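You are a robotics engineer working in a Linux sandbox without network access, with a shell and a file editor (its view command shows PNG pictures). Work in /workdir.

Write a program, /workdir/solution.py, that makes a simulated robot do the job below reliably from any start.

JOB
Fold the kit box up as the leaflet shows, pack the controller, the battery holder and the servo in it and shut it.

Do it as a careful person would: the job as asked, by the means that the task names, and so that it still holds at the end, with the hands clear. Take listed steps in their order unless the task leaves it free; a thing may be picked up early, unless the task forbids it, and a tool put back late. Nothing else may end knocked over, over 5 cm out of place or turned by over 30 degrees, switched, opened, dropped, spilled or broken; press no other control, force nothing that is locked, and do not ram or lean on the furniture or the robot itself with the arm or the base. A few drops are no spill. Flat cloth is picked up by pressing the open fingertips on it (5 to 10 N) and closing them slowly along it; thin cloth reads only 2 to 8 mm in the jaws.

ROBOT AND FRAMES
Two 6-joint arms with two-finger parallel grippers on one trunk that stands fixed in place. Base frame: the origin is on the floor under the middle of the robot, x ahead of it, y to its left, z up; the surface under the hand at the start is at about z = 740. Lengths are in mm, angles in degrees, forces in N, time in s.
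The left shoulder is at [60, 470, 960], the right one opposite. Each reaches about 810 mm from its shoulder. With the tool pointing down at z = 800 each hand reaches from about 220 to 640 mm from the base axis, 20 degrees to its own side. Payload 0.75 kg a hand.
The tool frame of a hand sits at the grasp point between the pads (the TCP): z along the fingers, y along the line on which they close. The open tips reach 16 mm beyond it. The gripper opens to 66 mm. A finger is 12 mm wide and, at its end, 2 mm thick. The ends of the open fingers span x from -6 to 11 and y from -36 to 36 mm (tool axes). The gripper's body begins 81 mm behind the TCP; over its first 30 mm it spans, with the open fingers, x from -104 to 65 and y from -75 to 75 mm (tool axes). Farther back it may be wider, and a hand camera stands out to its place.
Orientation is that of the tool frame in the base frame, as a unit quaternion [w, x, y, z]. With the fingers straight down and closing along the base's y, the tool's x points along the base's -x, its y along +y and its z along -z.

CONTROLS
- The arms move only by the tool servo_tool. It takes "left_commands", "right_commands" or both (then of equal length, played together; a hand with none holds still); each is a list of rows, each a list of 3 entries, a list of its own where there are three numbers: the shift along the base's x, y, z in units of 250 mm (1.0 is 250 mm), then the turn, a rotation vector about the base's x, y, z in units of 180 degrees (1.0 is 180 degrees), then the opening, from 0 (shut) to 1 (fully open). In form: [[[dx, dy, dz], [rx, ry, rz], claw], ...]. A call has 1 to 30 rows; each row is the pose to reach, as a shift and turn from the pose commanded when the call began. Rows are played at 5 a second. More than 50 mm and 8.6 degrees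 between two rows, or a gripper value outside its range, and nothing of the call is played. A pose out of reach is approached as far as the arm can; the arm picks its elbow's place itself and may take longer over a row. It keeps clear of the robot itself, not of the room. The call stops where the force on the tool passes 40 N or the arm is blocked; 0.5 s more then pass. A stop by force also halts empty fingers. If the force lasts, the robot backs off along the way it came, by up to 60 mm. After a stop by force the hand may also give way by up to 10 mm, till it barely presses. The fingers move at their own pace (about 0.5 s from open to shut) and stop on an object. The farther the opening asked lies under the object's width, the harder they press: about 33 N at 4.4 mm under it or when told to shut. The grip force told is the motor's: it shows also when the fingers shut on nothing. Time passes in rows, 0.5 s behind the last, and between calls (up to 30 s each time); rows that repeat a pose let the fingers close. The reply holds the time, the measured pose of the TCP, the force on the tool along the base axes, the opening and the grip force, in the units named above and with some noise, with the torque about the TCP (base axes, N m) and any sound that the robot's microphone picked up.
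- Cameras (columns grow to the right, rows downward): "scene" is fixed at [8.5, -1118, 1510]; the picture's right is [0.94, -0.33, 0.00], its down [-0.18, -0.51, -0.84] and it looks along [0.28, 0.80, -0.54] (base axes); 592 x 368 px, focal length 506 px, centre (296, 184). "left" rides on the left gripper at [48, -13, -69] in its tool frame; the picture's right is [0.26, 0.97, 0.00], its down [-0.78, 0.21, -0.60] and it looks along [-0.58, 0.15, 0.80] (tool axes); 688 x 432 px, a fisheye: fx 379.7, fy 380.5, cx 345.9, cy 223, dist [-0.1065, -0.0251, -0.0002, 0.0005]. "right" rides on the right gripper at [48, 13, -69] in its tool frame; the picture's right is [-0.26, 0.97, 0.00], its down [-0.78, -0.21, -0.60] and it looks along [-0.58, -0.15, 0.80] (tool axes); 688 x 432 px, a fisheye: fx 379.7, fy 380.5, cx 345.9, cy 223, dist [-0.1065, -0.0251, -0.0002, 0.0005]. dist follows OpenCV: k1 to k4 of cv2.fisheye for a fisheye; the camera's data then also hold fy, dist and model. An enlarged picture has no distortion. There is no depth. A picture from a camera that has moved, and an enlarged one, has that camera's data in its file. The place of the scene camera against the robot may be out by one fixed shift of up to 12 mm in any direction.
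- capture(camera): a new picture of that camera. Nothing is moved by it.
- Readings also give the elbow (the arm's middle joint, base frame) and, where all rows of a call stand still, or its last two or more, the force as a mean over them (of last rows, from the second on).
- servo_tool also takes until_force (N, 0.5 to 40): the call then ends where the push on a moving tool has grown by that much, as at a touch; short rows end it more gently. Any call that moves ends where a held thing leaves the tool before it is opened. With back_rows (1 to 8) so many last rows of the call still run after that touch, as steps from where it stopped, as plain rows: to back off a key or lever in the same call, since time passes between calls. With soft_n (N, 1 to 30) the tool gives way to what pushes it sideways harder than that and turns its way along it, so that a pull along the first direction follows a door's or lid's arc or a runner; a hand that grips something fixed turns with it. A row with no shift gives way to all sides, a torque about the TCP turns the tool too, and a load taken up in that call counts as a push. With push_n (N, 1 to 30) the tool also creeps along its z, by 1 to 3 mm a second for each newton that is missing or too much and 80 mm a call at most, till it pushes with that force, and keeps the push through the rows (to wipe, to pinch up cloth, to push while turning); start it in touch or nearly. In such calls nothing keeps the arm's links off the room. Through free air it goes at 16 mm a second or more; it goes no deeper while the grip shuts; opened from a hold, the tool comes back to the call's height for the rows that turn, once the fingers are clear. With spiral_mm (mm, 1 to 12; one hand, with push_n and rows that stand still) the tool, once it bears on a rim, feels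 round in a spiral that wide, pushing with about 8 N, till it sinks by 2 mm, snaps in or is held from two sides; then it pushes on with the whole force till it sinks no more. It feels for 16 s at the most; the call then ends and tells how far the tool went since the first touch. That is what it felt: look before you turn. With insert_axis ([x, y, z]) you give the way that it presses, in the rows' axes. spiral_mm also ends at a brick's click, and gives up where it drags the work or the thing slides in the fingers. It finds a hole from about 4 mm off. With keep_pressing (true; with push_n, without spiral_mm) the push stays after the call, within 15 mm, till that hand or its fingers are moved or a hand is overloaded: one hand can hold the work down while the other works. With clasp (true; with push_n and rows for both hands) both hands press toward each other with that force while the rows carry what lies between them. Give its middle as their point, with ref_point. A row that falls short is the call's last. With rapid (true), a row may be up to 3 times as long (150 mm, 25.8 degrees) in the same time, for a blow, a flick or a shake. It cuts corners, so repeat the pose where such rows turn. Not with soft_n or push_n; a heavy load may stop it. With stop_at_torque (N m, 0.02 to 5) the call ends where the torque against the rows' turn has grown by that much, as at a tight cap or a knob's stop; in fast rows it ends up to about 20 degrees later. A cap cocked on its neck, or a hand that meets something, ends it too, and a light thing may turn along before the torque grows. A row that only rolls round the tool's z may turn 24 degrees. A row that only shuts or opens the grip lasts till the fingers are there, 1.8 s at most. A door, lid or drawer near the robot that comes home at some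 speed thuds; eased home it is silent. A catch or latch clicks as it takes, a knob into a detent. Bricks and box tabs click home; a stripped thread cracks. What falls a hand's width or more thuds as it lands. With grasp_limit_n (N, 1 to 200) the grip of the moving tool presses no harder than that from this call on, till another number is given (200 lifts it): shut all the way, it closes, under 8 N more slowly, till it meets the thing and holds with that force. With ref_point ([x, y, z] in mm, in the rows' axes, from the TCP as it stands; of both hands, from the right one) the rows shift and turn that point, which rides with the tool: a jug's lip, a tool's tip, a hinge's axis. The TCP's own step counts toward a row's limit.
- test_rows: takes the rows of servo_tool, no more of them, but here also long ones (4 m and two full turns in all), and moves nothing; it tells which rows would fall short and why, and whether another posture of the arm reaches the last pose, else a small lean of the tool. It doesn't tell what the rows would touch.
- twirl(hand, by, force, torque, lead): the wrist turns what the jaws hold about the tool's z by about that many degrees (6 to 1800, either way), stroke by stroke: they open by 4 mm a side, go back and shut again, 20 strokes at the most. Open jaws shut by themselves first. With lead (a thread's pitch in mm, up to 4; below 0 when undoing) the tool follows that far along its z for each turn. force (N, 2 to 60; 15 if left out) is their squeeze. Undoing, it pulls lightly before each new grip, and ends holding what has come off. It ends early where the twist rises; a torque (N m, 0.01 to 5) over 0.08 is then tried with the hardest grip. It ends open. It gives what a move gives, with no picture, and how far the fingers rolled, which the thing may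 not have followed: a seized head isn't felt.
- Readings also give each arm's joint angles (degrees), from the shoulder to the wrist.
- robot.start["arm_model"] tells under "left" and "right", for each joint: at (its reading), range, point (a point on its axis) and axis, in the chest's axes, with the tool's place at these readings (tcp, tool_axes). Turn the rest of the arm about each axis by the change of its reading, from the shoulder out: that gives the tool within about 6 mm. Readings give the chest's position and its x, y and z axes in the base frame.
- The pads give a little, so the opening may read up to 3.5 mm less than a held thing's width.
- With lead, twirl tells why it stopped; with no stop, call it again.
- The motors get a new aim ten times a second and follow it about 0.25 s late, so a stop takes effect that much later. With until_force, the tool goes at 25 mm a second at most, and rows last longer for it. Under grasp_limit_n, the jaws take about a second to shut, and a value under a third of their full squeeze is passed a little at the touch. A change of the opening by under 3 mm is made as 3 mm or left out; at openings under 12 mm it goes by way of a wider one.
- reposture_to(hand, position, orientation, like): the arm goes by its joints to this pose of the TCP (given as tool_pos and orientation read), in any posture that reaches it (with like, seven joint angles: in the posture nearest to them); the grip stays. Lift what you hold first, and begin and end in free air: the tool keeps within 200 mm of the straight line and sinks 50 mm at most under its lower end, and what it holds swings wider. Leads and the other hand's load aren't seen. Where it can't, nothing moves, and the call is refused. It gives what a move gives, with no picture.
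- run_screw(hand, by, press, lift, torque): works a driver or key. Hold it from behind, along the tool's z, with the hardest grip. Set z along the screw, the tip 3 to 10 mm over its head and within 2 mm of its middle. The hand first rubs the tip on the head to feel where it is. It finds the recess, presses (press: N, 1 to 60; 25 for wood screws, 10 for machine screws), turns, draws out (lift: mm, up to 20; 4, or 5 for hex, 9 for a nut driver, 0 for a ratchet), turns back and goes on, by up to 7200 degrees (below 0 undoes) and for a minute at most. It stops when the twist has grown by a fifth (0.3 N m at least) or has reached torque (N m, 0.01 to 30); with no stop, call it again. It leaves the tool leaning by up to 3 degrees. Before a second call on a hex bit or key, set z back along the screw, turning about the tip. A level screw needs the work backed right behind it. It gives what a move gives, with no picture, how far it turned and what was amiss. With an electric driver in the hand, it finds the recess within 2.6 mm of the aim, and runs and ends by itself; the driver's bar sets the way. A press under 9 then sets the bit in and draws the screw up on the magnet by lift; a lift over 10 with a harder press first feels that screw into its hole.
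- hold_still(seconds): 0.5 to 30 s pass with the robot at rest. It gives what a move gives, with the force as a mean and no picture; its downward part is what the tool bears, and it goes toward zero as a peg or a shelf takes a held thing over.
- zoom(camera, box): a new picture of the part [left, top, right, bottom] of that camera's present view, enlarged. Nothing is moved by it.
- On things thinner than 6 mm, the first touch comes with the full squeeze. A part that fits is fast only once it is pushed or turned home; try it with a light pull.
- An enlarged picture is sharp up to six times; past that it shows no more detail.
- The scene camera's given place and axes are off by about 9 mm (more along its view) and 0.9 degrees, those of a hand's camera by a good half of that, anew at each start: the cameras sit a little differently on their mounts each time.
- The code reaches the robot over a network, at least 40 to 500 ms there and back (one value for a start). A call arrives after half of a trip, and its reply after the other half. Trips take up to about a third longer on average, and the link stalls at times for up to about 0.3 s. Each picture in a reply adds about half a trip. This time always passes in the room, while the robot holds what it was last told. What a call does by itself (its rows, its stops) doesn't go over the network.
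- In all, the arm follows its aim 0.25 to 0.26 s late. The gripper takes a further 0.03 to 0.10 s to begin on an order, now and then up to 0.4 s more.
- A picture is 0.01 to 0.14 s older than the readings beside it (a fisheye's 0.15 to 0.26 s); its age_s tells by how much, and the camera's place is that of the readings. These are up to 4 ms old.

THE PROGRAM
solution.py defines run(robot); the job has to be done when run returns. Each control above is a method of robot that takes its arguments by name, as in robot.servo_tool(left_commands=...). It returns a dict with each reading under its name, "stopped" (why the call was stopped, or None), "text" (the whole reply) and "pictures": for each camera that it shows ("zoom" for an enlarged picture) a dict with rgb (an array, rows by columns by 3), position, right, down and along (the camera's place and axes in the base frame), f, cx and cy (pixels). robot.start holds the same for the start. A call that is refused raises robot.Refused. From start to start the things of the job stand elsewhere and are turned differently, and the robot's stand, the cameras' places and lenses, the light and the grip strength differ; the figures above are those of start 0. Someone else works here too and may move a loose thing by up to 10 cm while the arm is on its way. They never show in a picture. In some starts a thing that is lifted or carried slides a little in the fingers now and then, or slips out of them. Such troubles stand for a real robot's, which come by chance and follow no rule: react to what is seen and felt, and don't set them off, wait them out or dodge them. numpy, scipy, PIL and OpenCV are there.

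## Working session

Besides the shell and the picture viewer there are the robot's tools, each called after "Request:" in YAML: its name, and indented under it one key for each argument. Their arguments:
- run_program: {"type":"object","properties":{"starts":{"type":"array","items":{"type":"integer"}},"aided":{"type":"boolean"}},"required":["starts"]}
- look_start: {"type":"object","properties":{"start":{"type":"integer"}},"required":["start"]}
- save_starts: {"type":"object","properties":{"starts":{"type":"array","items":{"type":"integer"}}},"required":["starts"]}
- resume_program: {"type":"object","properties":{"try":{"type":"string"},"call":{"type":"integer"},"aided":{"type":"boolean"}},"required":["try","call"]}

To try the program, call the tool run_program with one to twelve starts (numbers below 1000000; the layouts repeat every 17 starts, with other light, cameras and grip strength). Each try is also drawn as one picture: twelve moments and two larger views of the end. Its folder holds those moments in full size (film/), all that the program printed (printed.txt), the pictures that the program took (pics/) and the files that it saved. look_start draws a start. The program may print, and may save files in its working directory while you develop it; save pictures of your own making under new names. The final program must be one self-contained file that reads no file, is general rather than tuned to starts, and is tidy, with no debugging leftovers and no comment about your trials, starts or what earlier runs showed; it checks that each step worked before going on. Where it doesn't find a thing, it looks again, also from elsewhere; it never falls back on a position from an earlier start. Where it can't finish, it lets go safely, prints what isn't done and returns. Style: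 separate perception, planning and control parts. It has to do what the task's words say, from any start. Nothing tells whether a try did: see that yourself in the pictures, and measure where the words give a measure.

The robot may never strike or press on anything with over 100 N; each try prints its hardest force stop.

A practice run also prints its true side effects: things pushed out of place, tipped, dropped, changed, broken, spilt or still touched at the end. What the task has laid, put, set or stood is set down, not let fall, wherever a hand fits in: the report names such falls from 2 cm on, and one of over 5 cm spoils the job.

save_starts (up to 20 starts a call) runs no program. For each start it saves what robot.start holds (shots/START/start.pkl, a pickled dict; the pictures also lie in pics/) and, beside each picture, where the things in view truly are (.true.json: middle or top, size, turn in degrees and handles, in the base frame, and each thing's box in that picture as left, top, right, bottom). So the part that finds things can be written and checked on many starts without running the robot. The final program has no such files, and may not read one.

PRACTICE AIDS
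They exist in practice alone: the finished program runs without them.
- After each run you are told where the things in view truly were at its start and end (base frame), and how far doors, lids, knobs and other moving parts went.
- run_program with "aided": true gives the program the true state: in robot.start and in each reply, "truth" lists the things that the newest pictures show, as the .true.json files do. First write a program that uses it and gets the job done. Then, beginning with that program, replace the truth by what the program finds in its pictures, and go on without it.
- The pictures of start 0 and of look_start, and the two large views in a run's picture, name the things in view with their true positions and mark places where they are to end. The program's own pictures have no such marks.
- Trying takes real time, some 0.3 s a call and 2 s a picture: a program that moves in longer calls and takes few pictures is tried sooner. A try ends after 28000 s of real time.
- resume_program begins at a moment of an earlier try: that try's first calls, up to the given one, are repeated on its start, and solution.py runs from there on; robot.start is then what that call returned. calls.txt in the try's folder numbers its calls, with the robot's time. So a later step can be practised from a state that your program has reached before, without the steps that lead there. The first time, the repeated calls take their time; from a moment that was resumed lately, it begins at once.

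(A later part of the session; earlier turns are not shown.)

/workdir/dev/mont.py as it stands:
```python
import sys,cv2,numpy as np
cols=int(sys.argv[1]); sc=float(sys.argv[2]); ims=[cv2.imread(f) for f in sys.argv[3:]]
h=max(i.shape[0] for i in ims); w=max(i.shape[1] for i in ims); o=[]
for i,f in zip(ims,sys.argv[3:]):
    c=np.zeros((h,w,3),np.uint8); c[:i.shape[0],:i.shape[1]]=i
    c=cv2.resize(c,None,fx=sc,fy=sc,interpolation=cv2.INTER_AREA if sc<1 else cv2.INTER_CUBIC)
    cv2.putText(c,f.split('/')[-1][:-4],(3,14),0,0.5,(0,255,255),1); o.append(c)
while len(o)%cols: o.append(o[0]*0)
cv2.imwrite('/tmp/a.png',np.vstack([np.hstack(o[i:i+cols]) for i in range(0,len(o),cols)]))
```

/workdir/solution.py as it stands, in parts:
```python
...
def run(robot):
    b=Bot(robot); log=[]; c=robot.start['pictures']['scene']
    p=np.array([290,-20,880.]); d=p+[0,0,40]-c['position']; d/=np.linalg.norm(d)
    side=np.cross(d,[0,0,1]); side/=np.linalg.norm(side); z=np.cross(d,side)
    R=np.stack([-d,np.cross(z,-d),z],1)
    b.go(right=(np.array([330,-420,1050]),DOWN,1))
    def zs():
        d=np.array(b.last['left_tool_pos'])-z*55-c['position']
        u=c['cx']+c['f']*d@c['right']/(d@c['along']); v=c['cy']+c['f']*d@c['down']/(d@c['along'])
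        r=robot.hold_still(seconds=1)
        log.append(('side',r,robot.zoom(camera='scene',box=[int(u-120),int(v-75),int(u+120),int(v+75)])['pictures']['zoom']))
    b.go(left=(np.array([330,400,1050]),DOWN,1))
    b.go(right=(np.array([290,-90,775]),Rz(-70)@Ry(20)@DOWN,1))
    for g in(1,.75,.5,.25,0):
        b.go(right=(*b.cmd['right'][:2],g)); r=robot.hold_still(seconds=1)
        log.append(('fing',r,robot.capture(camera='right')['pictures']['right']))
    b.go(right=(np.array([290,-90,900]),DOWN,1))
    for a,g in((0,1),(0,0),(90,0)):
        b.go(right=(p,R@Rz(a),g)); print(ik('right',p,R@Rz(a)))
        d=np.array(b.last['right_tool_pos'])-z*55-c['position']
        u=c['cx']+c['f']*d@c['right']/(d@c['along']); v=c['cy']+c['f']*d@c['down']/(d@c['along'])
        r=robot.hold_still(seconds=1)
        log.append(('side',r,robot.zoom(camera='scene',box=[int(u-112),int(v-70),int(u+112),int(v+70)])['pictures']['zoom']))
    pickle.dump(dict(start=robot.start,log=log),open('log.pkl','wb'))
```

View /tmp/a.png

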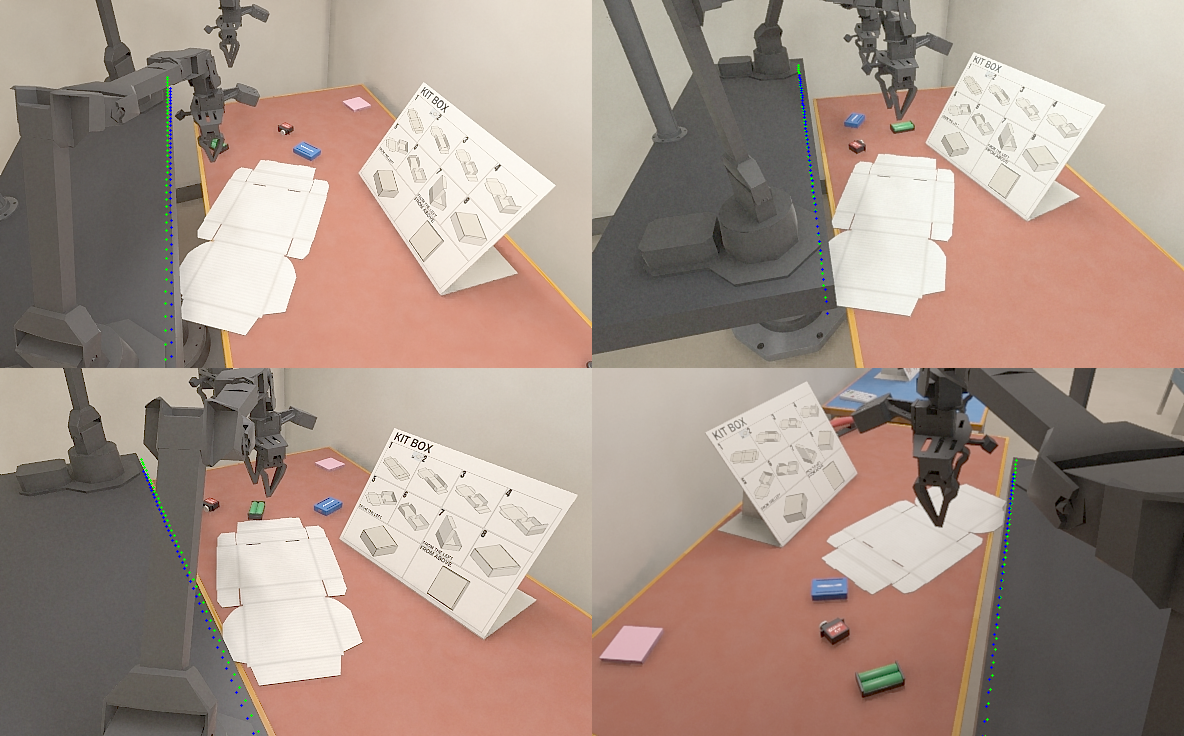

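```bash
cd /workdir
mkdir -p src; cat > src/a_model.py <<'E'
"""Folds a roll-end kit box, packs three parts in it and shuts it.

Parts of this file: models (arms, hands, box), perception, control, planning, job.
The box frame has its origin in the middle of the box's floor, on the table: u runs
across the box away from the robot, v towards the double front wall, z up.
"""
from collections import namedtuple

import cv2
import numpy as np
from scipy.ndimage import map_coordinates
from scipy.optimize import least_squares
from scipy.spatial.transform import Rotation

# ----------------------------------------------------------------------------------------
# Models: frames
# ----------------------------------------------------------------------------------------

TABLE_Z = 740.0
UP = np.array([0.0, 0.0, 1.0])
DOWN = np.diag([-1.0, 1.0, -1.0])


class Failed(Exception):
    """A step of the job cannot be completed."""


def turn(vector):
    """Rotation matrix of a rotation vector in degrees."""
    return cv2.Rodrigues(np.radians(np.asarray(vector, float)))[0]


def turn_of(matrix):
    """Rotation vector in degrees of a rotation matrix."""
    return Rotation.from_matrix(matrix).as_rotvec(degrees=True)


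def about_y(angle):
    return turn([0, angle, 0])


def about_z(angle):
    return turn([0, 0, angle])


def sin(angle):
    return np.sin(np.radians(angle))


def cos(angle):
    return np.cos(np.radians(angle))


def heading(x, y):
    return np.degrees(np.arctan2(y, x))


def wrap(angle, period=360.0):
    return (angle + period / 2) % period - period / 2


def unit(vectors):
    return vectors / (np.linalg.norm(vectors, axis=-1, keepdims=True) + 1e-12)


class Pose:
    """A rigid frame: origin p and axes R."""

    def __init__(self, p=(0, 0, 0), R=np.eye(3)):
        self.p, self.R = np.array(p, float), np.array(R, float)

    def __matmul__(self, other):
        return Pose(self.p + self.R @ other.p, self.R @ other.R)

    def inverse(self):
        return Pose(-self.p @ self.R, self.R.T)

    def apply(self, points):
        return np.asarray(points, float) @ self.R.T + self.p

    def local(self, points):
        return (np.asarray(points, float) - self.p) @ self.R

    def shifted(self, shift):
        return Pose(self.p + shift, self.R)

    def nudged(self, twist):
        """Shifted by twist[:3] and turned about its own origin by twist[3:]."""
        return Pose(self.p + twist[:3], turn(twist[3:]) @ self.R)

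    def twist_to(self, other):
        return np.r_[other.p - self.p, turn_of(other.R @ self.R.T)]


def on_table(place):
    """Frame on the table for a place (x, y, yaw)."""
    return Pose([place[0], place[1], TABLE_Z], about_z(place[2]))


# ----------------------------------------------------------------------------------------
# Models: arms and hands. A hand's pose is that of the point midway between its fingertips.
# ----------------------------------------------------------------------------------------

SIDES = {"left": -1, "right": 1}
UPPER_ARM = np.array([60.0, 0.0, 300.0])
FOREARM = 300.0
TCP_TO_TIP = np.array([2.5, 0.0, 16.0])
WRIST_TO_TIP = TCP_TO_TIP + [0.0, 0.0, 199.7]
FULL_OPENING = 66.0
JOINT_LOW = np.array([-170.0, -100.0, 20.0, -170.0, 10.0, -172.0])
JOINT_HIGH = np.array([170.0, 68.0, 175.0, 170.0, 124.0, 172.0])


def shoulder(side):
    return np.array([60.0, -470.0 * side, 960.0])


def forward(side, q):
    """Hand pose for the six joint angles."""
    R = about_z(side * q[0]) @ about_y(q[1])
    elbow = shoulder(side) + R @ UPPER_ARM
    R = R @ about_y(q[2])
    wrist = elbow + FOREARM * R[:, 2]
    R = R @ about_z(side * q[3]) @ about_y(q[4]) @ about_z(side * q[5])
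    return Pose(wrist + R @ WRIST_TO_TIP, R)


def inverse(side, pose):
    """Joint angles, elbow up, for a hand pose; the arm is stretched if it is too far."""
    wrist = pose.p - pose.R @ WRIST_TO_TIP - shoulder(side)
    upper, crank = np.linalg.norm(UPPER_ARM), heading(UPPER_ARM[2], UPPER_ARM[0])
    reach = min(np.linalg.norm(wrist), upper + FOREARM - 0.01)
    bend = np.degrees(np.arccos((reach**2 - upper**2 - FOREARM**2) / (2 * upper * FOREARM)))
    rise = np.degrees(np.arccos((reach**2 + upper**2 - FOREARM**2) / (2 * upper * reach)))
    swing = heading(wrist[0], wrist[1])
    lean = heading(wrist[2], np.hypot(wrist[0], wrist[1])) - rise
    M = (about_z(swing) @ about_y(lean + bend)).T @ pose.R
    pitch = heading(M[2, 2], np.hypot(M[0, 2], M[1, 2]))
    return np.array([side * swing, lean - crank, bend + crank,
                     side * heading(M[0, 2], M[1, 2]), pitch, side * heading(-M[2, 0], M[2, 1])])


def joint_margin(q):
    """Degrees by which the joint nearest to the end of its range stays within it."""
    return min((q - JOINT_LOW).min(), (JOINT_HIGH - q).min())


def read_pose(reply, name):
    """Hand pose as the motors tell it."""
    w, x, y, z = reply[name + "_orientation"]
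    return Pose(reply[name + "_tool_pos"], Rotation.from_quat([x, y, z, w]).as_matrix()) @ Pose(TCP_TO_TIP)


def finger_outline(opening):
    """Points on the fingers' edges as the hand camera sees them, the edges' directions and
    a point within each finger, in the hand's frame."""
    points, along, within = [], [], []
    for s in (-1, 1):
        y = s * opening / 2
        edges = (([5.0, y + 2.35 * s, 0], [0.202, 0.43 * s, -1], np.linspace(2, 36, 14)),
                 ([-4.8, y - 0.12 * s, 0], [-0.368, 0.104 * s, -1], np.linspace(2, 50, 16)),
                 ([0, y - 0.12 * s, 0], [1, 0, 0], np.linspace(-3, 3, 8)))
        for start, direction, steps in edges:
            points += [np.array(start) + step * np.array(direction) for step in steps]
            along += [direction] * len(steps)
            within += [[0, y + 2 * s, -10]] * len(steps)
    return np.array(points), np.array(along, float), np.array(within, float)


# ----------------------------------------------------------------------------------------
# Models: the box, as panels that hinge on each other. Outlines are those of the flat blank.
# ----------------------------------------------------------------------------------------

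CARD = 2.8
HALF_WIDTH = 91.5
HALF_DEPTH = 86.6
WALL = 51.0
EAR_CREASE = 83.2
INNER_CREASE = 144.5
WING_CREASE = 86.8
WING = 42.2
LID = 163.0
FLAP = 43.4
LID_CREASE = HALF_DEPTH + WALL
FLAP_CREASE = LID_CREASE + LID

Panel = namedtuple("Panel", "parent crease outward outline")


def _panel(parent, crease, outward, outline, mirror=1):
    flip = np.array([mirror, 1, 1])
    return Panel(parent, np.array([*crease, CARD / 2]) * flip, np.array([*outward, 0.0]) * flip,
                 np.array([(*corner, CARD / 2) for corner in outline[::mirror]]) * flip)


def _both_halves(half):
    return half + [(-u, v) for u, v in half[::-1]]


def _panels():
    panels = {
        "floor": _panel(None, (0, 0), (0, 1), _both_halves([(91.5, -86.6), (91.5, 86.6)])),
        "front": _panel("floor", (0, HALF_DEPTH), (0, 1), _both_halves([(92.5, 86.6), (92.5, 137.6)])),
        "top": _panel("front", (0, LID_CREASE), (0, 1), _both_halves([(88.5, 137.6), (88.2, 144.5)])),
        "inner": _panel("top", (0, INNER_CREASE), (0, 1), _both_halves(
            [(88.2, 144.5), (85.5, 195.4), (67, 195.4), (65, 198.2), (35, 198.2), (33, 195.4)])),
        "back": _panel("floor", (0, -HALF_DEPTH), (0, -1), _both_halves([(91, -137.6), (91, -86.6)])),
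        "lid": _panel("back", (0, -LID_CREASE), (0, -1), _both_halves([(86.8, -300.6), (86.8, -137.6)])),
        "flap": _panel("lid", (0, -FLAP_CREASE), (0, -1), _both_halves([(70, -344), (82, -300.6)])),
    }
    for s, name in ((1, "far"), (-1, "near")):
        side = name + " side"
        panels[side] = _panel("floor", (HALF_WIDTH, 0), (1, 0),
                              [(91.5, -83.2), (142.3, -83.2), (142.3, 83.2), (91.5, 83.2)], s)
        panels[name + " front ear"] = _panel(side, (118, EAR_CREASE), (0, 1), [
            (94.7, 83.2), (140, 83.2), (140, 125), (130, 144.5), (94.7, 144.5)], s)
        panels[name + " back ear"] = _panel(side, (118, -EAR_CREASE), (0, -1), [
            (94.7, -142), (130, -142), (140, -122.5), (140, -83.2), (94.7, -83.2)], s)
        panels[name + " wing"] = _panel("lid", (WING_CREASE, -219), (1, 0), [
            (86.8, -295), (129, -278.5), (129, -192), (114, -164), (103.5, -152), (96, -147), (86.8, -145)], s)
    return panels


PANELS = _panels()
HINGES = [name for name in PANELS if name != "floor"]
NAMES = {1: "far", -1: "near"}


def panel_frames(angles):
    """For each panel the motion from the flat blank to its folded place, in the box frame."""
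    frames = {"floor": Pose()}
    for name in HINGES:
        panel = PANELS[name]
        R = turn(angles[name] * np.array([panel.outward[1], -panel.outward[0], 0.0]))
        frames[name] = frames[panel.parent] @ Pose(panel.crease - R @ panel.crease, R)
    return frames
E
cat > src/c_control.py <<'E'


# ----------------------------------------------------------------------------------------
# Control
# ----------------------------------------------------------------------------------------

Waypoint = namedtuple("Waypoint", "pose opening speed")
ROWS_PER_SECOND = 5
ROWS_PER_CALL = 30
FAST, BRISK, SLOW, CREEP = 130.0, 70.0, 35.0, 15.0


class Trailing:
    """Learns how far an arm's joints come to rest from their command.

    A joint stays behind by its friction's play and the shoulder sags. The command itself is
    known only up to a fixed shift and turn, since rows are relative. A Kalman filter estimates
    [shift 3, turn 3, play 6, bias 6, sag 1] from the ends of moves through free air."""

    def __init__(self, side):
        self.side = side
        self.x = np.r_[0, 0, 6, np.zeros(3), 0.2, 1.25, 0.5, 0.3, 0.35, 0.3, np.zeros(6), 0.8]
        self.P = np.diag(np.r_[3, 3, 6, [0.2] * 3, 0.05, 0.2, 0.15, [0.08] * 3, [0.15] * 6, 0.4] ** 2)

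    def model(self, q, sense):
        """Matrix from the state to the joints' offsets."""
        pose = forward(self.side, q)
        jacobian = np.array([pose.twist_to(forward(self.side, q + step)) for step in np.eye(6) * 0.01]).T * 100
        back = np.linalg.inv(jacobian)
        return np.hstack([back[:, :3], back[:, 3:] @ pose.R, -np.diag(sense), np.eye(6), self.lever(pose)[:, None]])

    def lever(self, pose):
        wrist = pose.p - 170 * pose.R[:, 2] - shoulder(self.side)
        return np.eye(6)[1] * np.hypot(wrist[0], wrist[1]) / 500

    def command(self, q, sense):
        """Pose to command so that the joints, turning in the given sense, arrive at q."""
        aim = q + self.x[6:12] * sense - self.x[12:18] - self.x[18] * self.lever(forward(self.side, q))
        pose = forward(self.side, aim)
        return Pose(pose.p - self.x[:3], pose.R @ turn(-self.x[3:6]))

    def learn(self, wanted, sense, reached):
        H = self.model(wanted, sense)
        noise = np.array([0.1, 0.15, 0.25, 0.3, 0.3, 0.3]) + (sense == 0) * self.x[6:12]
        gain = self.P @ H.T @ np.linalg.inv(H @ self.P @ H.T + np.diag(noise**2))
        self.x = self.x + gain @ (reached - wanted)
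        self.P = self.P - gain @ H @ self.P + np.diag(np.r_[[0.02] * 3, np.zeros(9), [0.0005] * 6, 0])

    def forget_command(self):
        self.x[:6] = 0
        self.P[:6], self.P[:, :6] = 0, 0
        self.P[:6, :6] = np.diag([12.0**2] * 3 + [2.0**2] * 3)


class Arm:
    """One arm: turns paths of the true hand into rows for the motors."""

    def __init__(self, name, start, calibration):
        self.name, self.side, self.calibration = name, SIDES[name], calibration
        self.trailing = Trailing(self.side)
        self.note(start)
        self.commanded = Pose(read_pose(start, name).p, DOWN)
        self.goal, self.opening = self.pose, min(self.width, FULL_OPENING)
        self.wanted, self.sense = self.q, np.zeros(6)

    def note(self, reply):
        self.q = inverse(self.side, read_pose(reply, self.name))
        self.width = reply[self.name + "_gripper_width"]
        self.force = np.array(reply[self.name + "_force"])

    @property
    def pose(self):
        """Where the hand truly is."""
        return self.calibration.hand(self.q)

    def margin(self, pose):
        return joint_margin(self.calibration.joints(pose))

    def sample(self, path):
        """Hand poses and openings along the path, one for each row."""
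        samples, pose, opening = [], self.goal, self.opening
        for point in path:
            twist = pose.twist_to(point.pose)
            length = max(np.linalg.norm(twist[:3]), 3.0 * np.linalg.norm(twist[3:]))
            count = max(1, int(np.ceil(length / point.speed * ROWS_PER_SECOND - 0.2)),
                        int(abs(point.opening - opening) / 15))
            samples += [(pose.nudged(twist * (k + 1) / count), point.opening) for k in range(count)]
            pose, opening = point.pose, point.opening
        return samples

    def rows(self, samples):
        """Rows for one call, each joint led by its play."""
        rows, origin = [], self.commanded @ Pose(-TCP_TO_TIP)
        for pose, opening in samples:
            q = self.calibration.joints(pose)
            moving = np.abs(q - self.wanted) > 0.04
            self.sense = np.where(moving, np.sign(q - self.wanted), self.sense)
            self.wanted = np.where(moving, q, self.wanted)
            self.commanded = self.trailing.command(self.wanted, self.sense)
            twist = origin.twist_to(self.commanded @ Pose(-TCP_TO_TIP))
            rows.append([(twist[:3] / 250).tolist(), (twist[3:] / 180).tolist(), opening / FULL_OPENING])
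            self.goal, self.opening = pose, opening
        return rows

    def restart(self):
        """Carry on from where the hand is, after a call that did not reach its last row."""
        self.trailing.forget_command()
        self.goal, self.wanted, self.sense = self.pose, self.q, np.zeros(6)
        self.commanded = self.trailing.command(self.q, self.sense)


class Motion:
    """Plays paths on one arm or on both together."""

    def __init__(self, robot, calibrations):
        self.robot = robot
        self.arms = {name: Arm(name, robot.start, calibrations[name]) for name in SIDES}
        self.heard = ""

    def play(self, paths, free=False):
        """Follow {arm name: [Waypoint]}. With free, the paths end in free air and the arms'
        trailing is learnt there. Returns whether the paths were played to their ends."""
        samples = {name: self.arms[name].sample(path) for name, path in paths.items()}
        count = max(map(len, samples.values())) + (2 if free else 0)
        for name, poses in samples.items():
            poses += [poses[-1]] * (count - len(poses))
            if min(self.arms[name].margin(pose) for pose, _ in poses) < min(0, joint_margin(self.arms[name].q)):
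                raise Failed(f"the {name} arm cannot reach")
        self.heard = ""
        calls = -(-count // ROWS_PER_CALL)
        for chunk in np.array_split(np.arange(count), calls):
            rows = {name + "_commands": self.arms[name].rows([poses[k] for k in chunk]) for name, poses in samples.items()}
            reply = self.robot.servo_tool(rapid=True, **rows)
            self.note(reply)
            if reply["stopped"]:
                for name in paths:
                    self.arms[name].restart()
                return False
        for name in paths if free else ():
            arm = self.arms[name]
            arm.trailing.learn(arm.wanted, arm.sense, arm.q)
        return True

    def note(self, reply):
        self.heard += reply["text"]
        for arm in self.arms.values():
            arm.note(reply)
E
cat > src/b_perception.py <<'E'


# ----------------------------------------------------------------------------------------
# Perception: pictures and calibration
# ----------------------------------------------------------------------------------------

class Picture:
    """A picture with its lens and the camera pose that came with it."""

    def __init__(self, camera, data):
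        self.camera = camera
        self.rgb = np.asarray(data["rgb"])
        axes = np.stack([data["right"], data["down"], data["along"]], axis=1)
        self.told = Pose(data["position"], Rotation.from_matrix(axes).as_matrix())
        self.focal = np.array([data["f"], data.get("fy", data["f"])])
        self.fisheye = data.get("dist") if data.get("model") == "fisheye" else None
        self.centre = np.array([data["cx"], data["cy"]]) - (0.5 if self.fisheye is None else 0.0)

    def project(self, points):
        """Pixels of points in the camera's frame."""
        if self.fisheye is None:
            return self.centre + self.focal * points[..., :2] / np.maximum(points[..., 2:], 1.0)
        radius = np.hypot(points[..., :1], points[..., 1:2]) + 1e-9
        angle = np.minimum(np.arctan2(radius, points[..., 2:]), 1.3)
        bent = angle * np.polyval([*self.fisheye[::-1], 1.0], angle**2)
        return self.centre + self.focal * points[..., :2] * bent / radius

    def profiles(self, pixels, normals, reach):
        """Colours along the normals through the pixels, every half pixel."""
        steps = np.arange(-reach, reach + 0.1, 0.5)
        at = (pixels[:, None] + steps[None, :, None] * normals[:, None]).astype(np.float32)
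        smooth = cv2.GaussianBlur(self.rgb.astype(np.float32), (0, 0), 0.7)
        return steps, cv2.remap(smooth, at[..., 0], at[..., 1], cv2.INTER_LINEAR, borderValue=(np.nan,) * 3)


def edge_normals(project, points, along, outside):
    """Pixels of edge points and the edges' normals there, towards the outside points."""
    pixels = project(points)
    tangent = unit(project(points + along) - pixels)
    normals = np.stack([tangent[:, 1], -tangent[:, 0]], axis=1)
    return pixels, normals * np.where(((project(outside) - pixels) * normals).sum(1) < 0, -1, 1)[:, None]


def strongest_step(picture, pixels, normals, reach, strength):
    """Along each normal the place where strength(inside, just inside, just outside, outside)
    of the colours peaks, and that peak."""
    steps, colours = picture.profiles(pixels, normals, reach + 4)
    score = np.nan_to_num(strength(colours[:, :-16], colours[:, 6:-10], colours[:, 10:-6], colours[:, 16:]))
    best, row = score.argmax(1).clip(1, score.shape[1] - 2), np.arange(len(score))
    before, peak, after = score[row, best - 1], score[row, best], score[row, best + 1]
    fine = np.clip(0.25 * (before - after) / (before - 2 * peak + after - 1e-6), -0.25, 0.25)
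    return pixels + normals * (steps[best + 8] + fine)[:, None], peak * (peak >= before) * (peak >= after)


def brightness(rgb):
    return rgb @ np.float32([0.4, 0.5, 0.1])


def is_table(rgb):
    red, green, blue = np.moveaxis(np.float32(rgb), -1, 0)
    return (red > 1.3 * green) & (red > 1.3 * blue) & (red > 45) & (green < 2.1 * blue)


def is_pale(rgb):
    rgb = np.float32(rgb)
    return (rgb.min(-1) > 0.62 * rgb.max(-1)) & (rgb[..., 1] > 85)


class Calibration:
    """How one arm and its camera differ from what the robot tells."""

    SPREAD = np.r_[1.2, 0.8, 0.8, 2.5, 2.5, 2.0, [2.0] * 3, 0.4, 0.4, 0.4, 0.4, [0.6] * 3, [0.25] * 3]

    def __init__(self, name, start):
        self.side = SIDES[name]
        self.told_mount = read_pose(start, name).inverse() @ Picture(name, start["pictures"][name]).told
        self.mount = self.told_mount
        self.errors = np.zeros(len(self.SPREAD))

    def hand(self, q, errors=None):
        """True hand pose for the motors' angles. The errors are the joints' zeros, the shift
        and tilt of the arm's foot, the bending of two links and the camera's seat."""
        e = self.errors if errors is None else errors
        bending = np.array([0, e[11] * (q[1] - 35) / 30, e[12] * (q[2] - 75) / 30, 0, 0, 0])
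        foot = Pose(shoulder(self.side))
        return foot.nudged(np.r_[e[6:11], 0]) @ foot.inverse() @ forward(self.side, q + e[:6] + bending)

    def joints(self, pose):
        """The motors' angles for a true hand pose."""
        ideal = inverse(self.side, pose)
        q = ideal - self.errors[:6]
        for _ in range(2):
            q = q + wrap(ideal - inverse(self.side, self.hand(q)))
        return q

    def joints_at(self, picture):
        return inverse(self.side, picture.told @ self.told_mount.inverse())

    def camera(self, q, errors=None):
        e = self.errors if errors is None else errors
        return self.hand(q, e) @ Pose().nudged(e[13:]) @ self.mount

    def seat_camera(self, picture):
        """Find how the camera sits from the outline of the fully open fingers."""
        points, along, within = finger_outline(FULL_OPENING)
        twist, weights = np.zeros(6), 0.3 / np.array([4, 4, 6, 0.5, 0.5, 0.5])

        def seen(twist, at=points):
            return picture.project(self.told_mount.nudged(twist).local(at))

        def off_finger(inside, near, far, _):
            return brightness(far - near) * (brightness(inside) < 65)

        for reach in (40, 25, 12, 6, 3):
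            pixels, normals = edge_normals(lambda at: seen(twist, at), points, along, within)
            found, peak = strongest_step(picture, pixels, -normals, reach, off_finger)
            fit = least_squares(lambda t: np.r_[((seen(t) - found) * normals).sum(1)[peak > 15], t * weights],
                                twist, loss="soft_l1", f_scale=reach / 10)
            twist = fit.x
        if (np.abs(fit.fun[:-6]) < 0.8).sum() < 0.75 * len(points):
            return False
        self.mount = self.told_mount.nudged(twist)
        return True


def blank_outline():
    """Points on the flat blank's upper rim, with directions along it and out of it."""
    points, along = [], []
    contours = [panel.outline[:, :2].astype(np.float32) for panel in PANELS.values()]
    for panel in PANELS.values():
        for a, b in zip(panel.outline, np.roll(panel.outline, -1, axis=0)):
            length, direction = np.linalg.norm(b - a), unit(b - a)
            for step in np.linspace(4, length - 4, int(length / 5)) if length > 10 else ():
                point = a + step * direction
                beyond = point + 6 * np.cross(direction, UP)
                if all(cv2.pointPolygonTest(contour, beyond[:2].tolist(), False) < 0 for contour in contours):
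                    points.append(point + UP * CARD / 2)
                    along.append(direction)
    return np.array(points), np.array(along), np.cross(along, UP)


Sighting = namedtuple("Sighting", "camera covariance count")


def sight_blank(picture, camera, reaches=(45, 30, 20, 12, 6, 3)):
    """The camera's pose in the flat blank's frame, refined from a guess by the blank's rim."""
    points, along, outward = blank_outline()
    twist, weights = np.zeros(6), 1 / np.array([30, 30, 30, 6, 6, 6])

    def seen(twist, at=points):
        return picture.project(camera.nudged(twist).local(at))

    def off_card(inside, near, far, outside):
        return (near - far)[..., 1] * is_pale(inside) * is_table(outside)

    for reach in reaches:
        pixels, normals = edge_normals(lambda at: seen(twist, at), points, along, points + outward)
        found, peak = strongest_step(picture, pixels, normals, reach, off_card)
        fit = least_squares(lambda t: np.r_[((seen(t) - found) * normals).sum(1)[peak > 20], t * weights * reach / 3],
                            twist, loss="cauchy", f_scale=reach / 6)
        twist = fit.x
    return Sighting(camera.nudged(twist), np.linalg.inv(fit.jac.T @ fit.jac + np.diag(weights**2)),
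                    int((np.abs(fit.fun[:-6]) < 1.0).sum()))


class Survey:
    """Fits both arms' calibrations and the flat blank's places to all sightings of it."""

    SCATTER = np.diag([1.0] * 3 + [0.25] * 3) ** 2

    def __init__(self, calibrations):
        self.calibrations = calibrations
        self.places, self.sightings = [], []

    def new_place(self, guess):
        self.places.append(np.array(guess, float))

    def add(self, picture):
        calibration = self.calibrations[picture.camera]
        q = calibration.joints_at(picture)
        sighting = sight_blank(picture, on_table(self.places[-1]).inverse() @ calibration.camera(q))
        if sighting.count < 50:
            return False
        whiten = np.linalg.inv(np.linalg.cholesky(sighting.covariance + self.SCATTER))
        self.sightings.append((picture.camera, q, len(self.places) - 1, sighting.camera, whiten))
        self.solve()
        return True

    def solve(self):
        size = len(Calibration.SPREAD)

        def unpack(x):
            return dict(zip(SIDES, x[:2 * size].reshape(2, size))), x[2 * size:].reshape(-1, 3)

        def residuals(x):
            errors, places = unpack(x)
            misfits = [whiten @ seen.twist_to(on_table(places[k]).inverse() @ self.calibrations[name].camera(q, errors[name]))
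                       for name, q, k, seen, whiten in self.sightings]
            return np.concatenate(misfits + [e / Calibration.SPREAD for e in errors.values()]
                                  + [0.001 * np.ravel(places - self.places)])

        start = np.concatenate([self.calibrations[name].errors for name in SIDES] + self.places)
        fit = least_squares(residuals, start, loss="soft_l1", f_scale=2.0, max_nfev=12)
        errors, places = unpack(fit.x)
        self.places, self.misfit = list(places), fit.fun[:6 * len(self.sightings)].reshape(-1, 6)
        for name in SIDES:
            self.calibrations[name].errors = errors[name]
E
cat > dev/harness.py <<'E'


import pickle, base64, traceback
np.set_printoptions(precision=1, suppress=True, linewidth=200)
TRUE={'right side':'ns','left side':'fs','right front ear':'nfe','left front ear':'ffe','right back ear':'nbe','left back ear':'fbe','front wall':'front','wall top':'top','inner wall':'inner','back wall':'back','lid':'lid','right lid wing':'nw','left lid wing':'fw','lid flap':'flap'}
_log=open('log.txt','w')
def log(*a): print(*a,file=_log,flush=True)
STD=('stopped','text','t','truth','pictures','chest position','chest axes','taken')
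class Spy:
    def __init__(s,robot): s.r=robot; s.start=robot.start; s.Refused=robot.Refused; s.n=0; s.k=0; s.pics=[]; s.truth=robot.start.get('truth'); s.scene=robot.start['pictures'].get('scene')
    def __getstate__(s): return dict(n=s.n,k=s.k,scene={**s.scene,'rgb':np.zeros((1,1,3))})
    def __setstate__(s,d): s.__dict__.update(d)
    def __getattr__(s,name):
        if name.startswith('__'): raise AttributeError(name)
        def f(**kw):
            r=getattr(s.r,name)(**kw); s.n+=1; s.truth=r.get('truth')
            odd=[f'{k}: {v}' for k,v in r.items() if k not in STD and not k.startswith(('left_','right_')) and 'joints allow' not in k and 'times' not in k]
            if r['stopped'] or odd: log('  !!',s.n,r['stopped'],odd)
            for c,p in r['pictures'].items(): s.pics.append((s.n,kw.get('camera'),p,s.truth))
            return r
        return f
    def true(s):
        t={x['name']:x for x in s.truth or []}; b=t.get('kit box')
        return (f"box {b['centre']} {wrap(b['yaw']+180):.0f} tilt {b['tilt']} " if b else '')+' '.join(f"{v}={t['kit box '+k]['now']:.0f}" for k,v in TRUE.items() if 'kit box '+k in t)
    def snap(s,label,at,size=330):
        pic=Picture('scene',s.scene); d=pic.told.local(at); u,v=pic.project(d); w=size/2*pic.focal[0]/d[2]
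        p=s.zoom(camera='scene',box=[int(max(0,u-w)),int(max(0,v-w*.62)),int(min(592,u+w)),int(min(368,v+w*.62))])['pictures']['zoom']
        s.k+=1; cv2.imwrite(f's{s.k:02d}_{label}.png',p['rgb'][...,::-1]); log(f'[{s.n}] s{s.k} {label}:',s.true())
    def save(s,name,obj):
        pickle.dump((s.n,obj),open(f'state_{name}.pkl','wb')); log('STATE',name,'call',s.n)
    def close(s): pickle.dump(s.pics,open('pics.pkl','wb'))
def restore(robot):
    n,obj=pickle.loads(base64.b64decode(STATE)); spy=obj.robot; spy.r=robot; spy.Refused=robot.Refused; spy.pics=[]; spy.truth=None; spy.start=robot.start
    return obj
import sys,types
_m=types.ModuleType('kit'); sys.modules['kit']=_m
def register():
    for k,v in list(globals().items()):
        if isinstance(v,type) and v.__module__==Pose.__init__.__module__ or isinstance(v,type) and issubclass(v,tuple) and hasattr(v,'_fields'):
            v.__module__='kit'; setattr(_m,k,v)
E
cat > dev/build.py <<'E'
import sys,glob,base64
src=''.join(open(f).read() for f in sorted(glob.glob('/workdir/src/*.py')))
if len(sys.argv)>1:
    src+=open('/workdir/dev/harness.py').read()
    src+='STATE=%r\n'%(base64.b64encode(open(sys.argv[2],'rb').read()) if len(sys.argv)>2 else None)
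    src+=open(sys.argv[1]).read()
open('/workdir/solution.py','w').write(src); compile(src,'s','exec')
E
cat > dev/e1.py <<'E'
def attitude(yaw,lu=0,lv=0): return turn([-lv,lu,0])@about_z(yaw)@DOWN
class X:
    def __init__(s,robot):
        s.robot=robot; s.cal={n:Calibration(n,robot.start) for n in SIDES}; s.m=Motion(robot,s.cal); s.survey=Survey(s.cal)
    def W(s,p,R,g,v=FAST): return Waypoint(on_table(s.place)@Pose(p,R),g,v)
    def pic(s,n): return Picture(n,s.robot.capture(camera=n)['pictures'][n])
    def go(s,free=False,**paths):
        s.m.play(paths,free)
        for n in paths:
            a=s.m.arms[n]; B=on_table(s.place); log(' ',s.robot.n,n,'at',B.local(a.pose.p),'err',B.local(a.pose.p)-B.local(a.goal.p),a.goal.twist_to(a.pose)[3:],'F',a.force@B.R,'w',a.width)
    def snap(s,l,p=(0,0,20),size=420): s.robot.snap(l,on_table(s.place).apply(p),size)
E
cat dev/e1.py > dev/exp.py; cat >> dev/exp.py <<'E'
def run(robot):
    register(); robot=Spy(robot); x=X(robot); W=x.W
    try:
        for n in SIDES: log(x.cal[n].seat_camera(Picture(n,robot.start['pictures'][n])),x.cal[n].told_mount.twist_to(x.cal[n].mount))
        b=[t for t in robot.truth if t['name']=='kit box'][0]; x.place=np.array([*b['centre'][:2],wrap(b['yaw']+180)]); x.survey.new_place(x.place)
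        for L,R in ((((-60,150,150),(-45,0,0)),((-60,-160,150),(45,0,0))),(((0,170,110),(-90,0,10)),((0,-200,110),(90,0,-10))),(((60,190,120),(-120,15,20)),((80,-180,120),(130,15,-15)))):
            x.go(True,left=[W(L[0],attitude(*L[1]),66)],right=[W(R[0],attitude(*R[1]),66)])
            for n in SIDES: log(x.survey.add(x.pic(n)),x.survey.places[-1],x.cal[n].errors)
        log(x.survey.misfit); x.place=x.survey.places[-1]
        A=attitude(0,0,0)
        x.go(True,left=[W((0,260,150),attitude(-90,0,10),66)],right=[W((0,-60,25),A,66)])
        for z in(8,3,-2,-8,-15): x.go(right=[W((0,-60,z),A,66,SLOW)])
        x.snap('press')
        x.place=np.array([385,-30,0.]); x.go(right=[W((0,-60,-15),A,66,SLOW)]); x.snap('drag')
        x.go(True,left=[W((0,150,110),attitude(-90,0,10),66)],right=[W((0,-60,30),A,66,SLOW),W((0,-150,110),attitude(90,0,-10),66)])
        x.survey.new_place(x.place)
        for n in SIDES: log(x.survey.add(x.pic(n)),x.survey.places[-1],x.cal[n].errors)
        log(x.survey.misfit[-2:]); x.place=x.survey.places[-1]
        H=attitude(-90,0,35); A=attitude(90,15,-30)
        x.go(True,left=[W((0,60,25),H,0)],right=[W(np.array([152,-30,20])+33*A[:,1],A,66)])
        x.go(left=[W((0,60,-17),H,0,SLOW)],right=[W(np.array([152,-30,-3])+33*A[:,1],A,66,SLOW)])
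        x.snap('ready'); robot.save('ready',x)
        for u,z in((144,-3),(139,-2),(137,6),(133,16),(120,30),(95,38)):
            x.go(right=[W(np.array([u,-30,z])+33*A[:,1],A,66,CREEP)]); x.snap('lift',(110,-30,20),250)
        x.pic('left'); x.pic('right')
    except Exception: log(traceback.format_exc())
    robot.close()
E
python3 dev/build.py dev/exp.py
```

```text
(no output)
```

Request:
run_program:
  starts: [14]
  aided: true

```text
start 14: the program ran to its end; ended at 47 s after 38 calls; force stops 2, the hardest at 40 N; side effects: kit box is still touched; picture: runs/008_start14/film.png
truly, at the start (base frame, mm): kit box middle [388.0, -5.0, 741.0], turned 162.0 degrees; controller middle [630.0, 164.0, 750.0], turned 20.0 degrees; kit box inside top [388.0, -7.0, 743.0], turned 162.0 degrees; battery holder middle [434.0, 233.0, 750.0], turned -120.0 degrees; servo middle [321.0, 323.0, 750.0], turned 115.0 degrees; kit box back wall middle [354.0, -112.0, 741.0], turned to -0.0 degrees (shut 90.0, open 0.0); kit box right side middle [277.0, 31.0, 741.0], turned to 0.0 degrees (shut 90.0, open 0.0); kit box right back ear middle [243.0, -76.0, 741.0], turned to 0.0 degrees (shut 90.0, open 0.0); kit box front wall middle [422.0, 102.0, 741.0], turned to -0.0 degrees (shut 90.0, open 0.0); kit box left side middle [500.0, -41.0, 741.0], turned to 0.0 degrees (shut 90.0, open 0.0); kit box left back ear middle [466.0, -147.0, 741.0], turned to 0.0 degrees (shut 90.0, open 0.0); kit box right front ear middle [311.0, 138.0, 741.0], turned to -0.0 degrees (shut 90.0, open 0.0); kit box wall top middle [431.0, 130.0, 741.0], turned to -0.0 degrees (shut 90.0, open 0.0); kit box lid middle [321.0, -214.0, 741.0], turned to 0.0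 degrees (shut 90.0, open 0.0); kit box inner wall middle [440.0, 157.0, 741.0], turned to -0.0 degrees (shut 90.0, open 0.0); kit box left front ear middle [534.0, 67.0, 741.0], turned to -0.0 degrees (shut 90.0, open 0.0)
truly, at the end (base frame, mm): kit box middle [383.0, -5.0, 742.0], turned 160.0 degrees; controller middle [630.0, 164.0, 750.0], turned 20.0 degrees; kit box inside top [383.0, -7.0, 743.0], turned 160.0 degrees; servo middle [321.0, 323.0, 750.0], turned 115.0 degrees; kit box front wall middle [421.0, 100.0, 742.0], turned to 0.1 degrees (shut 90.0, open 0.0); kit box left side middle [494.0, -45.0, 742.0], turned to 0.8 degrees (shut 90.0, open 0.0); kit box wall top middle [431.0, 128.0, 742.0], turned to -0.0 degrees (shut 90.0, open 0.0); kit box left back ear middle [456.0, -150.0, 742.0], turned to 0.2 degrees (shut 90.0, open 0.0); kit box inner wall middle [441.0, 154.0, 742.0], turned to -0.0 degrees (shut 90.0, open 0.0); kit box back wall middle [345.0, -111.0, 742.0], turned to -0.0 degrees (shut 90.0, open 0.0); kit box left front ear middle [532.0, 61.0, 742.0], turned to 0.0 degrees (shut 90.0, open 0.0); kit box right front ear middle [311.0, 140.0, 742.0], turned to 0.0 degrees (shut 90.0, open 0.0); kit box right side middle [273.0, 34.0, 742.0], turned to 0.1 degrees (shut 90.0, open 0.0); kit box left lid wing middle [409.0, -251.0, 742.0], turned to 0.0 degrees (shut 90.0, open 0.0); kit box lid middle [309.0, -212.0, 741.0], turned to 0.0 degrees (shut 90.0, open 0.0); kit box right back ear middle [236.0, -71.0, 742.0], turned to 0.2 degrees (shut 90.0, open 0.0)
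truly, parts that move: kit box back wall turns from 90 (shut) to 0 (open) degrees: -0 at the start, -0 to 0.1 on the way, -0 at the end; kit box right side turns from 90 (shut) to 0 (open) degrees: 0 at the start, 0 to 0.1 on the way, 0.1 at the end; kit box right back ear turns from 90 (shut) to 0 (open) degrees: 0 at the start, 0 to 0.2 on the way, 0.2 at the end; kit box front wall turns from 90 (shut) to 0 (open) degrees: -0 at the start, -0 to 0.1 on the way, 0.1 at the end; kit box left side turns from 90 (shut) to 0 (open) degrees: 0 at the start, 0 to 0.8 on the way, 0.8 at the end; kit box left back ear turns from 90 (shut) to 0 (open) degrees: 0 at the start, 0 to 0.2 on the way, 0.2 at the end; kit box right front ear turns from 90 (shut) to 0 (open) degrees: -0 at the start, -0 to -0 on the way, 0 at the end; kit box wall top turns from 90 (shut) to 0 (open) degrees: -0 at the start, -0 to -0 on the way, -0 at the end
```

```bash
cd /workdir; cat > dev/last.sh <<'E'
#!/bin/bash
ls -d /workdir/runs/* | tail -1
E
chmod +x dev/last.sh; cd $(dev/last.sh); cat log.txt; python3 /workdir/dev/mont.py 3 0.8 s0*.png
```

```text
True [ 2.2  1.1  7.5 -0.3  0.3 -0.5]
True [ 1.1 -3.8  5.9  0.5  0.1  0.1]
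  1 left at [-60.5 149.8 141.9] err [-0.5 -0.2 -8.1] [0.1 0.9 0.1] F [-8.3  4.6  0.5] w 66.0
  1 right at [ -58.7 -161.1  152.7] err [ 1.3 -1.1  2.7] [0.1 0.  0.1] F [ 3.  15.6 -2. ] w 66.0
True [385.3  -8.9 -16.5] [-1.3  0.   0.1  4.   1.9  0.5  0.2  0.3  0.1 -0.1  0.1 -0.   0.   0.   0.  -0.   0.1 -0.  -0. ]
True [386.8  -4.8 -17.1] [ 0.2 -0.2  0.2 -0.7 -0.6 -1.1 -0.3 -0.5 -0.1  0.  -0.   0.   0.1  0.  -0.   0.  -0.  -0.  -0. ]
  4 left at [ -4.  171.8 110.1] err [-4.   1.8  0.1] [0.1 0.5 0. ] F [-17.4   5.2  -0.5] w 66.0
  4 right at [  -2.8 -199.6  110.1] err [-2.8  0.4  0.1] [0.2 0.6 0.2] F [ 8.  14.7 -2.9] w 66.0
True [386.6  -4.8 -16.8] [-1.7 -0.   0.2  3.8  2.2  0.   0.3  0.6  0.1 -0.2  0.1  0.  -0.  -0.1  0.1 -0.   0.1 -0.1 -0. ]
True [385.6  -4.7 -17. ] [ 0.4 -0.2  0.2 -0.8 -0.5 -1.2 -0.3 -0.7 -0.6  0.2  0.1 -0.   0.1  0.1 -0.1  0.1 -0.  -0.1 -0. ]
  7 left at [ 57.9 190.3 120.8] err [-2.1  0.3  0.8] [-0.   0.6 -0.2] F [-31.6   5.8  -2.5] w 66.0
  7 right at [  77.4 -182.5  116.8] err [-2.6 -2.5 -3.2] [-0.3  1.2 -0.1] F [-12.3 -10.7   0. ] w 66.0
True [386.4  -5.2 -17.2] [-1.7 -0.   0.   3.6  2.3 -0.1  0.3  0.7 -0.  -0.3  0.2 -0.1 -0.2 -0.2  0.1  0.   0.1 -0.1  0. ]
True [386.7  -5.1 -17.1] [ 0.4 -0.2  0.3 -1.1 -0.6 -0.9 -0.3 -0.7 -0.5  0.2  0.2  0.  -0.   0.   0.   0.1 -0.1 -0.1 -0. ]
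[[-0.3 -0.7  0.1  0.2  0.1  0.1]
 [-0.1 -0.  -0.5 -0.   0.   0.3]
 [-0.1  0.4  0.1  0.5 -0.3  0.2]
 [-0.6  0.1  0.8 -0.7 -0.2 -0.5]
 [ 0.4 -0.  -0.1 -0.3 -0.1 -0.3]
 [ 0.5  0.2 -0.2  0.4 -0.1 -0.1]]
  10 left at [ -1.2 260.1 148.8] err [-1.2  0.1 -1.2] [0.1 0.4 0. ] F [16.2 -3.5 -1. ] w 66.0
  10 right at [ -1.7 -60.3  25.1] err [-1.7 -0.3  0.1] [-0.2 -0.1  0.2] F [ -6.8 -19.9   2.5] w 66.0
  11 right at [ -2.  -60.5   7.1] err [-2.  -0.5 -0.9] [-0.1 -0.1  0.1] F [1.4 5.4 4.8] w 66.0
  12 right at [ -1.8 -60.6   2.7] err [-1.8 -0.6 -0.3] [-0.1 -0.1  0.2] F [0.3 4.  5.9] w 65.9
  13 right at [ -1.7 -60.5   2.6] err [-1.7 -0.5  4.6] [ 0.  -0.3  0.2] F [ 0.7  1.8 15.4] w 65.9
  14 right at [ -1.6 -60.4   2.5] err [-1.6 -0.4 10.5] [ 0.  -0.3  0.2] F [ -3.9 -10.8  22.9] w 66.0
  !! 15 stopped in row 1 (right hand): the force on the tool passed its limit at 40 N (the readings are from after the stop); the commanded pose is now the measured one ['stops so far: 1, the hardest at 40 N', 'stopped in row 1 (right hand): the force on the tool passed its limit at 40 N (the readings are from after the stop); the commanded pose is now the measured one']
  15 right at [ -1.7 -59.5   2.6] err [0. 0. 0.] [0. 0. 0.] F [4.  9.7 2.8] w 66.0
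[16] s1 press: box [389.0, -4.0, 741.0] -18 tilt 0 ns=0 fs=0 nbe=0 fbe=0 front=-0 top=-0 inner=-0 back=0 lid=-0 nw=0 fw=0
  !! 17 None ['stops so far: 1, the hardest at 40 N']
  17 right at [-24.1 -30.5   3.7] err [-24.1  29.5  18.7] [ 2.7  0.8 -1.4] F [-9.1 21.9 28.8] w 64.9
[18] s2 drag: box [389.0, -4.0, 741.0] -18 tilt 0 ns=0 fs=0 nbe=0 fbe=0 front=-0 top=-0 inner=-0 back=0 lid=-0 nw=0 fw=0
  !! 19 None ['stops so far: 1, the hardest at 40 N']
  19 left at [ -2.  146.8 100.9] err [-2.  -3.2 -9.1] [ 0.1  1.1 -0.5] F [-8.3 10.1  1. ] w 66.0
  19 right at [  -2.9 -151.7  108.6] err [-2.9 -1.7 -1.4] [-0.4  0.5 -0.1] F [11.8 10.3 -5.7] w 66.0
True [390.  -26.5 -11. ] [-1.5 -0.1  0.2  3.5  1.9  0.1  0.3  1.  -0.4 -0.2  0.3 -0.2 -0.3 -0.1  0.1  0.1  0.2 -0.3 -0. ]
True [389.3 -11.1 -15.6] [ 0.2 -0.2  0.4 -1.2 -0.6 -1.3 -0.3 -1.  -0.5  0.2  0.2  0.  -0.   0.1 -0.   0.1 -0.1 -0.2 -0. ]
[[ 18.4 -14.   10.7   1.8   9.1  12.7]
 [ -0.3   0.9   0.5  -0.5   0.4  -4.5]]
  !! 22 None ['stops so far: 1, the hardest at 40 N']
  22 left at [-2.4 58.4 19.1] err [-2.4 -1.6 -5.9] [ 0.3  1.  -0.8] F [-16.3   6.9   4.7] w 0.0
  22 right at [121.1 -32.6  26.5] err [ 1.  -0.4 -1.6] [-0.  -0.2 -0.2] F [-17.2 -16.7   4.8] w 66.0
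  !! 23 stopped in row 6 (left hand): the force on the tool passed its limit at 40 N (the readings are from after the stop); the commanded pose is now the measured one ['stops so far: 2, the hardest at 40 N', 'stopped in row 6 (left hand): the force on the tool passed its limit at 40 N (the readings are from after the stop); the commanded pose is now the measured one']
  23 left at [ 3.8 55.8  7.2] err [0. 0. 0.] [0. 0. 0.] F [-1.3 -0.6  0.5] w 0.2
  23 right at [123.3 -30.8  11.7] err [0. 0. 0.] [0. 0. 0.] F [-1.  -1.1  0.9] w 65.3
[24] s3 ready: box [395.0, -9.0, 741.0] -18 tilt 0 ns=0 fs=0 nfe=0 ffe=0 nbe=0 fbe=0 front=0 top=-0 inner=-0 back=0 fw=0
STATE ready call 24
  !! 25 None ['stops so far: 2, the hardest at 40 N']
  25 right at [121.4 -31.5  10.9] err [9.3 0.7 5.7] [ 0.3 -1.6 -0.4] F [20.4 16.7 -3.6] w 66.0
[26] s4 lift: box [395.0, -9.0, 741.0] -18 tilt 0 ns=0 fs=0 nfe=0 ffe=0 nbe=0 fbe=0 front=0 top=-0 inner=-0 back=0 fw=0
  !! 27 None ['stops so far: 2, the hardest at 40 N']
  27 right at [116.3 -33.3  11.1] err [ 9.2 -1.1  5. ] [ 0.3 -1.5 -0.3] F [19.1 16.1 -5. ] w 66.0
[28] s5 lift: box [395.0, -9.0, 741.0] -18 tilt 0 ns=0 fs=0 nfe=0 ffe=0 nbe=0 fbe=0 front=0 top=-0 inner=-0 back=0 fw=0
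  !! 29 None ['stops so far: 2, the hardest at 40 N']
  29 right at [110.8 -35.5  11.5] err [ 5.7 -3.4 -2.7] [-0.6 -0.3 -0.4] F [17.1 14.5 -8.7] w 66.0
[30] s6 lift: box [391.0, -8.0, 742.0] -19 tilt 0 ns=0 fs=-0 nfe=0 ffe=0 nbe=0 fbe=0 front=0 top=-0 inner=-0 back=-0 fw=0
  !! 31 None ['stops so far: 2, the hardest at 40 N']
  31 right at [100.4 -35.   16.6] err [-0.7 -2.8 -7.5] [-1.   0.2  0.2] F [ 15.3  17.7 -10.2] w 66.0
[32] s7 lift: box [383.0, -5.0, 742.0] -20 tilt 0 ns=0 fs=1 nfe=0 ffe=0 nbe=0 fbe=0 front=0 top=-0 inner=-0 back=-0 fw=0
  !! 33 None ['stops so far: 2, the hardest at 40 N']
  33 right at [ 87.7 -33.9  31.6] err [-0.4 -1.7 -6.6] [-0.3  0.2  0. ] F [16.6 17.3 -7.6] w 66.0
[34] s8 lift: box [383.0, -5.0, 742.0] -20 tilt 0 ns=0 fs=1 nfe=0 ffe=0 nbe=0 fbe=0 front=0 top=-0 inner=-0 back=-0 fw=0
  !! 35 None ['stops so far: 2, the hardest at 40 N']
  35 right at [ 62.7 -33.4  40.2] err [-0.4 -1.2 -6. ] [-0.5  0.1  0.1] F [15.3 17.  -7.8] w 66.0
[36] s9 lift: box [383.0, -5.0, 742.0] -20 tilt 0 ns=0 fs=1 nfe=0 ffe=0 fbe=0 front=0 top=-0 inner=-0 back=-0 lid=0 fw=0
```

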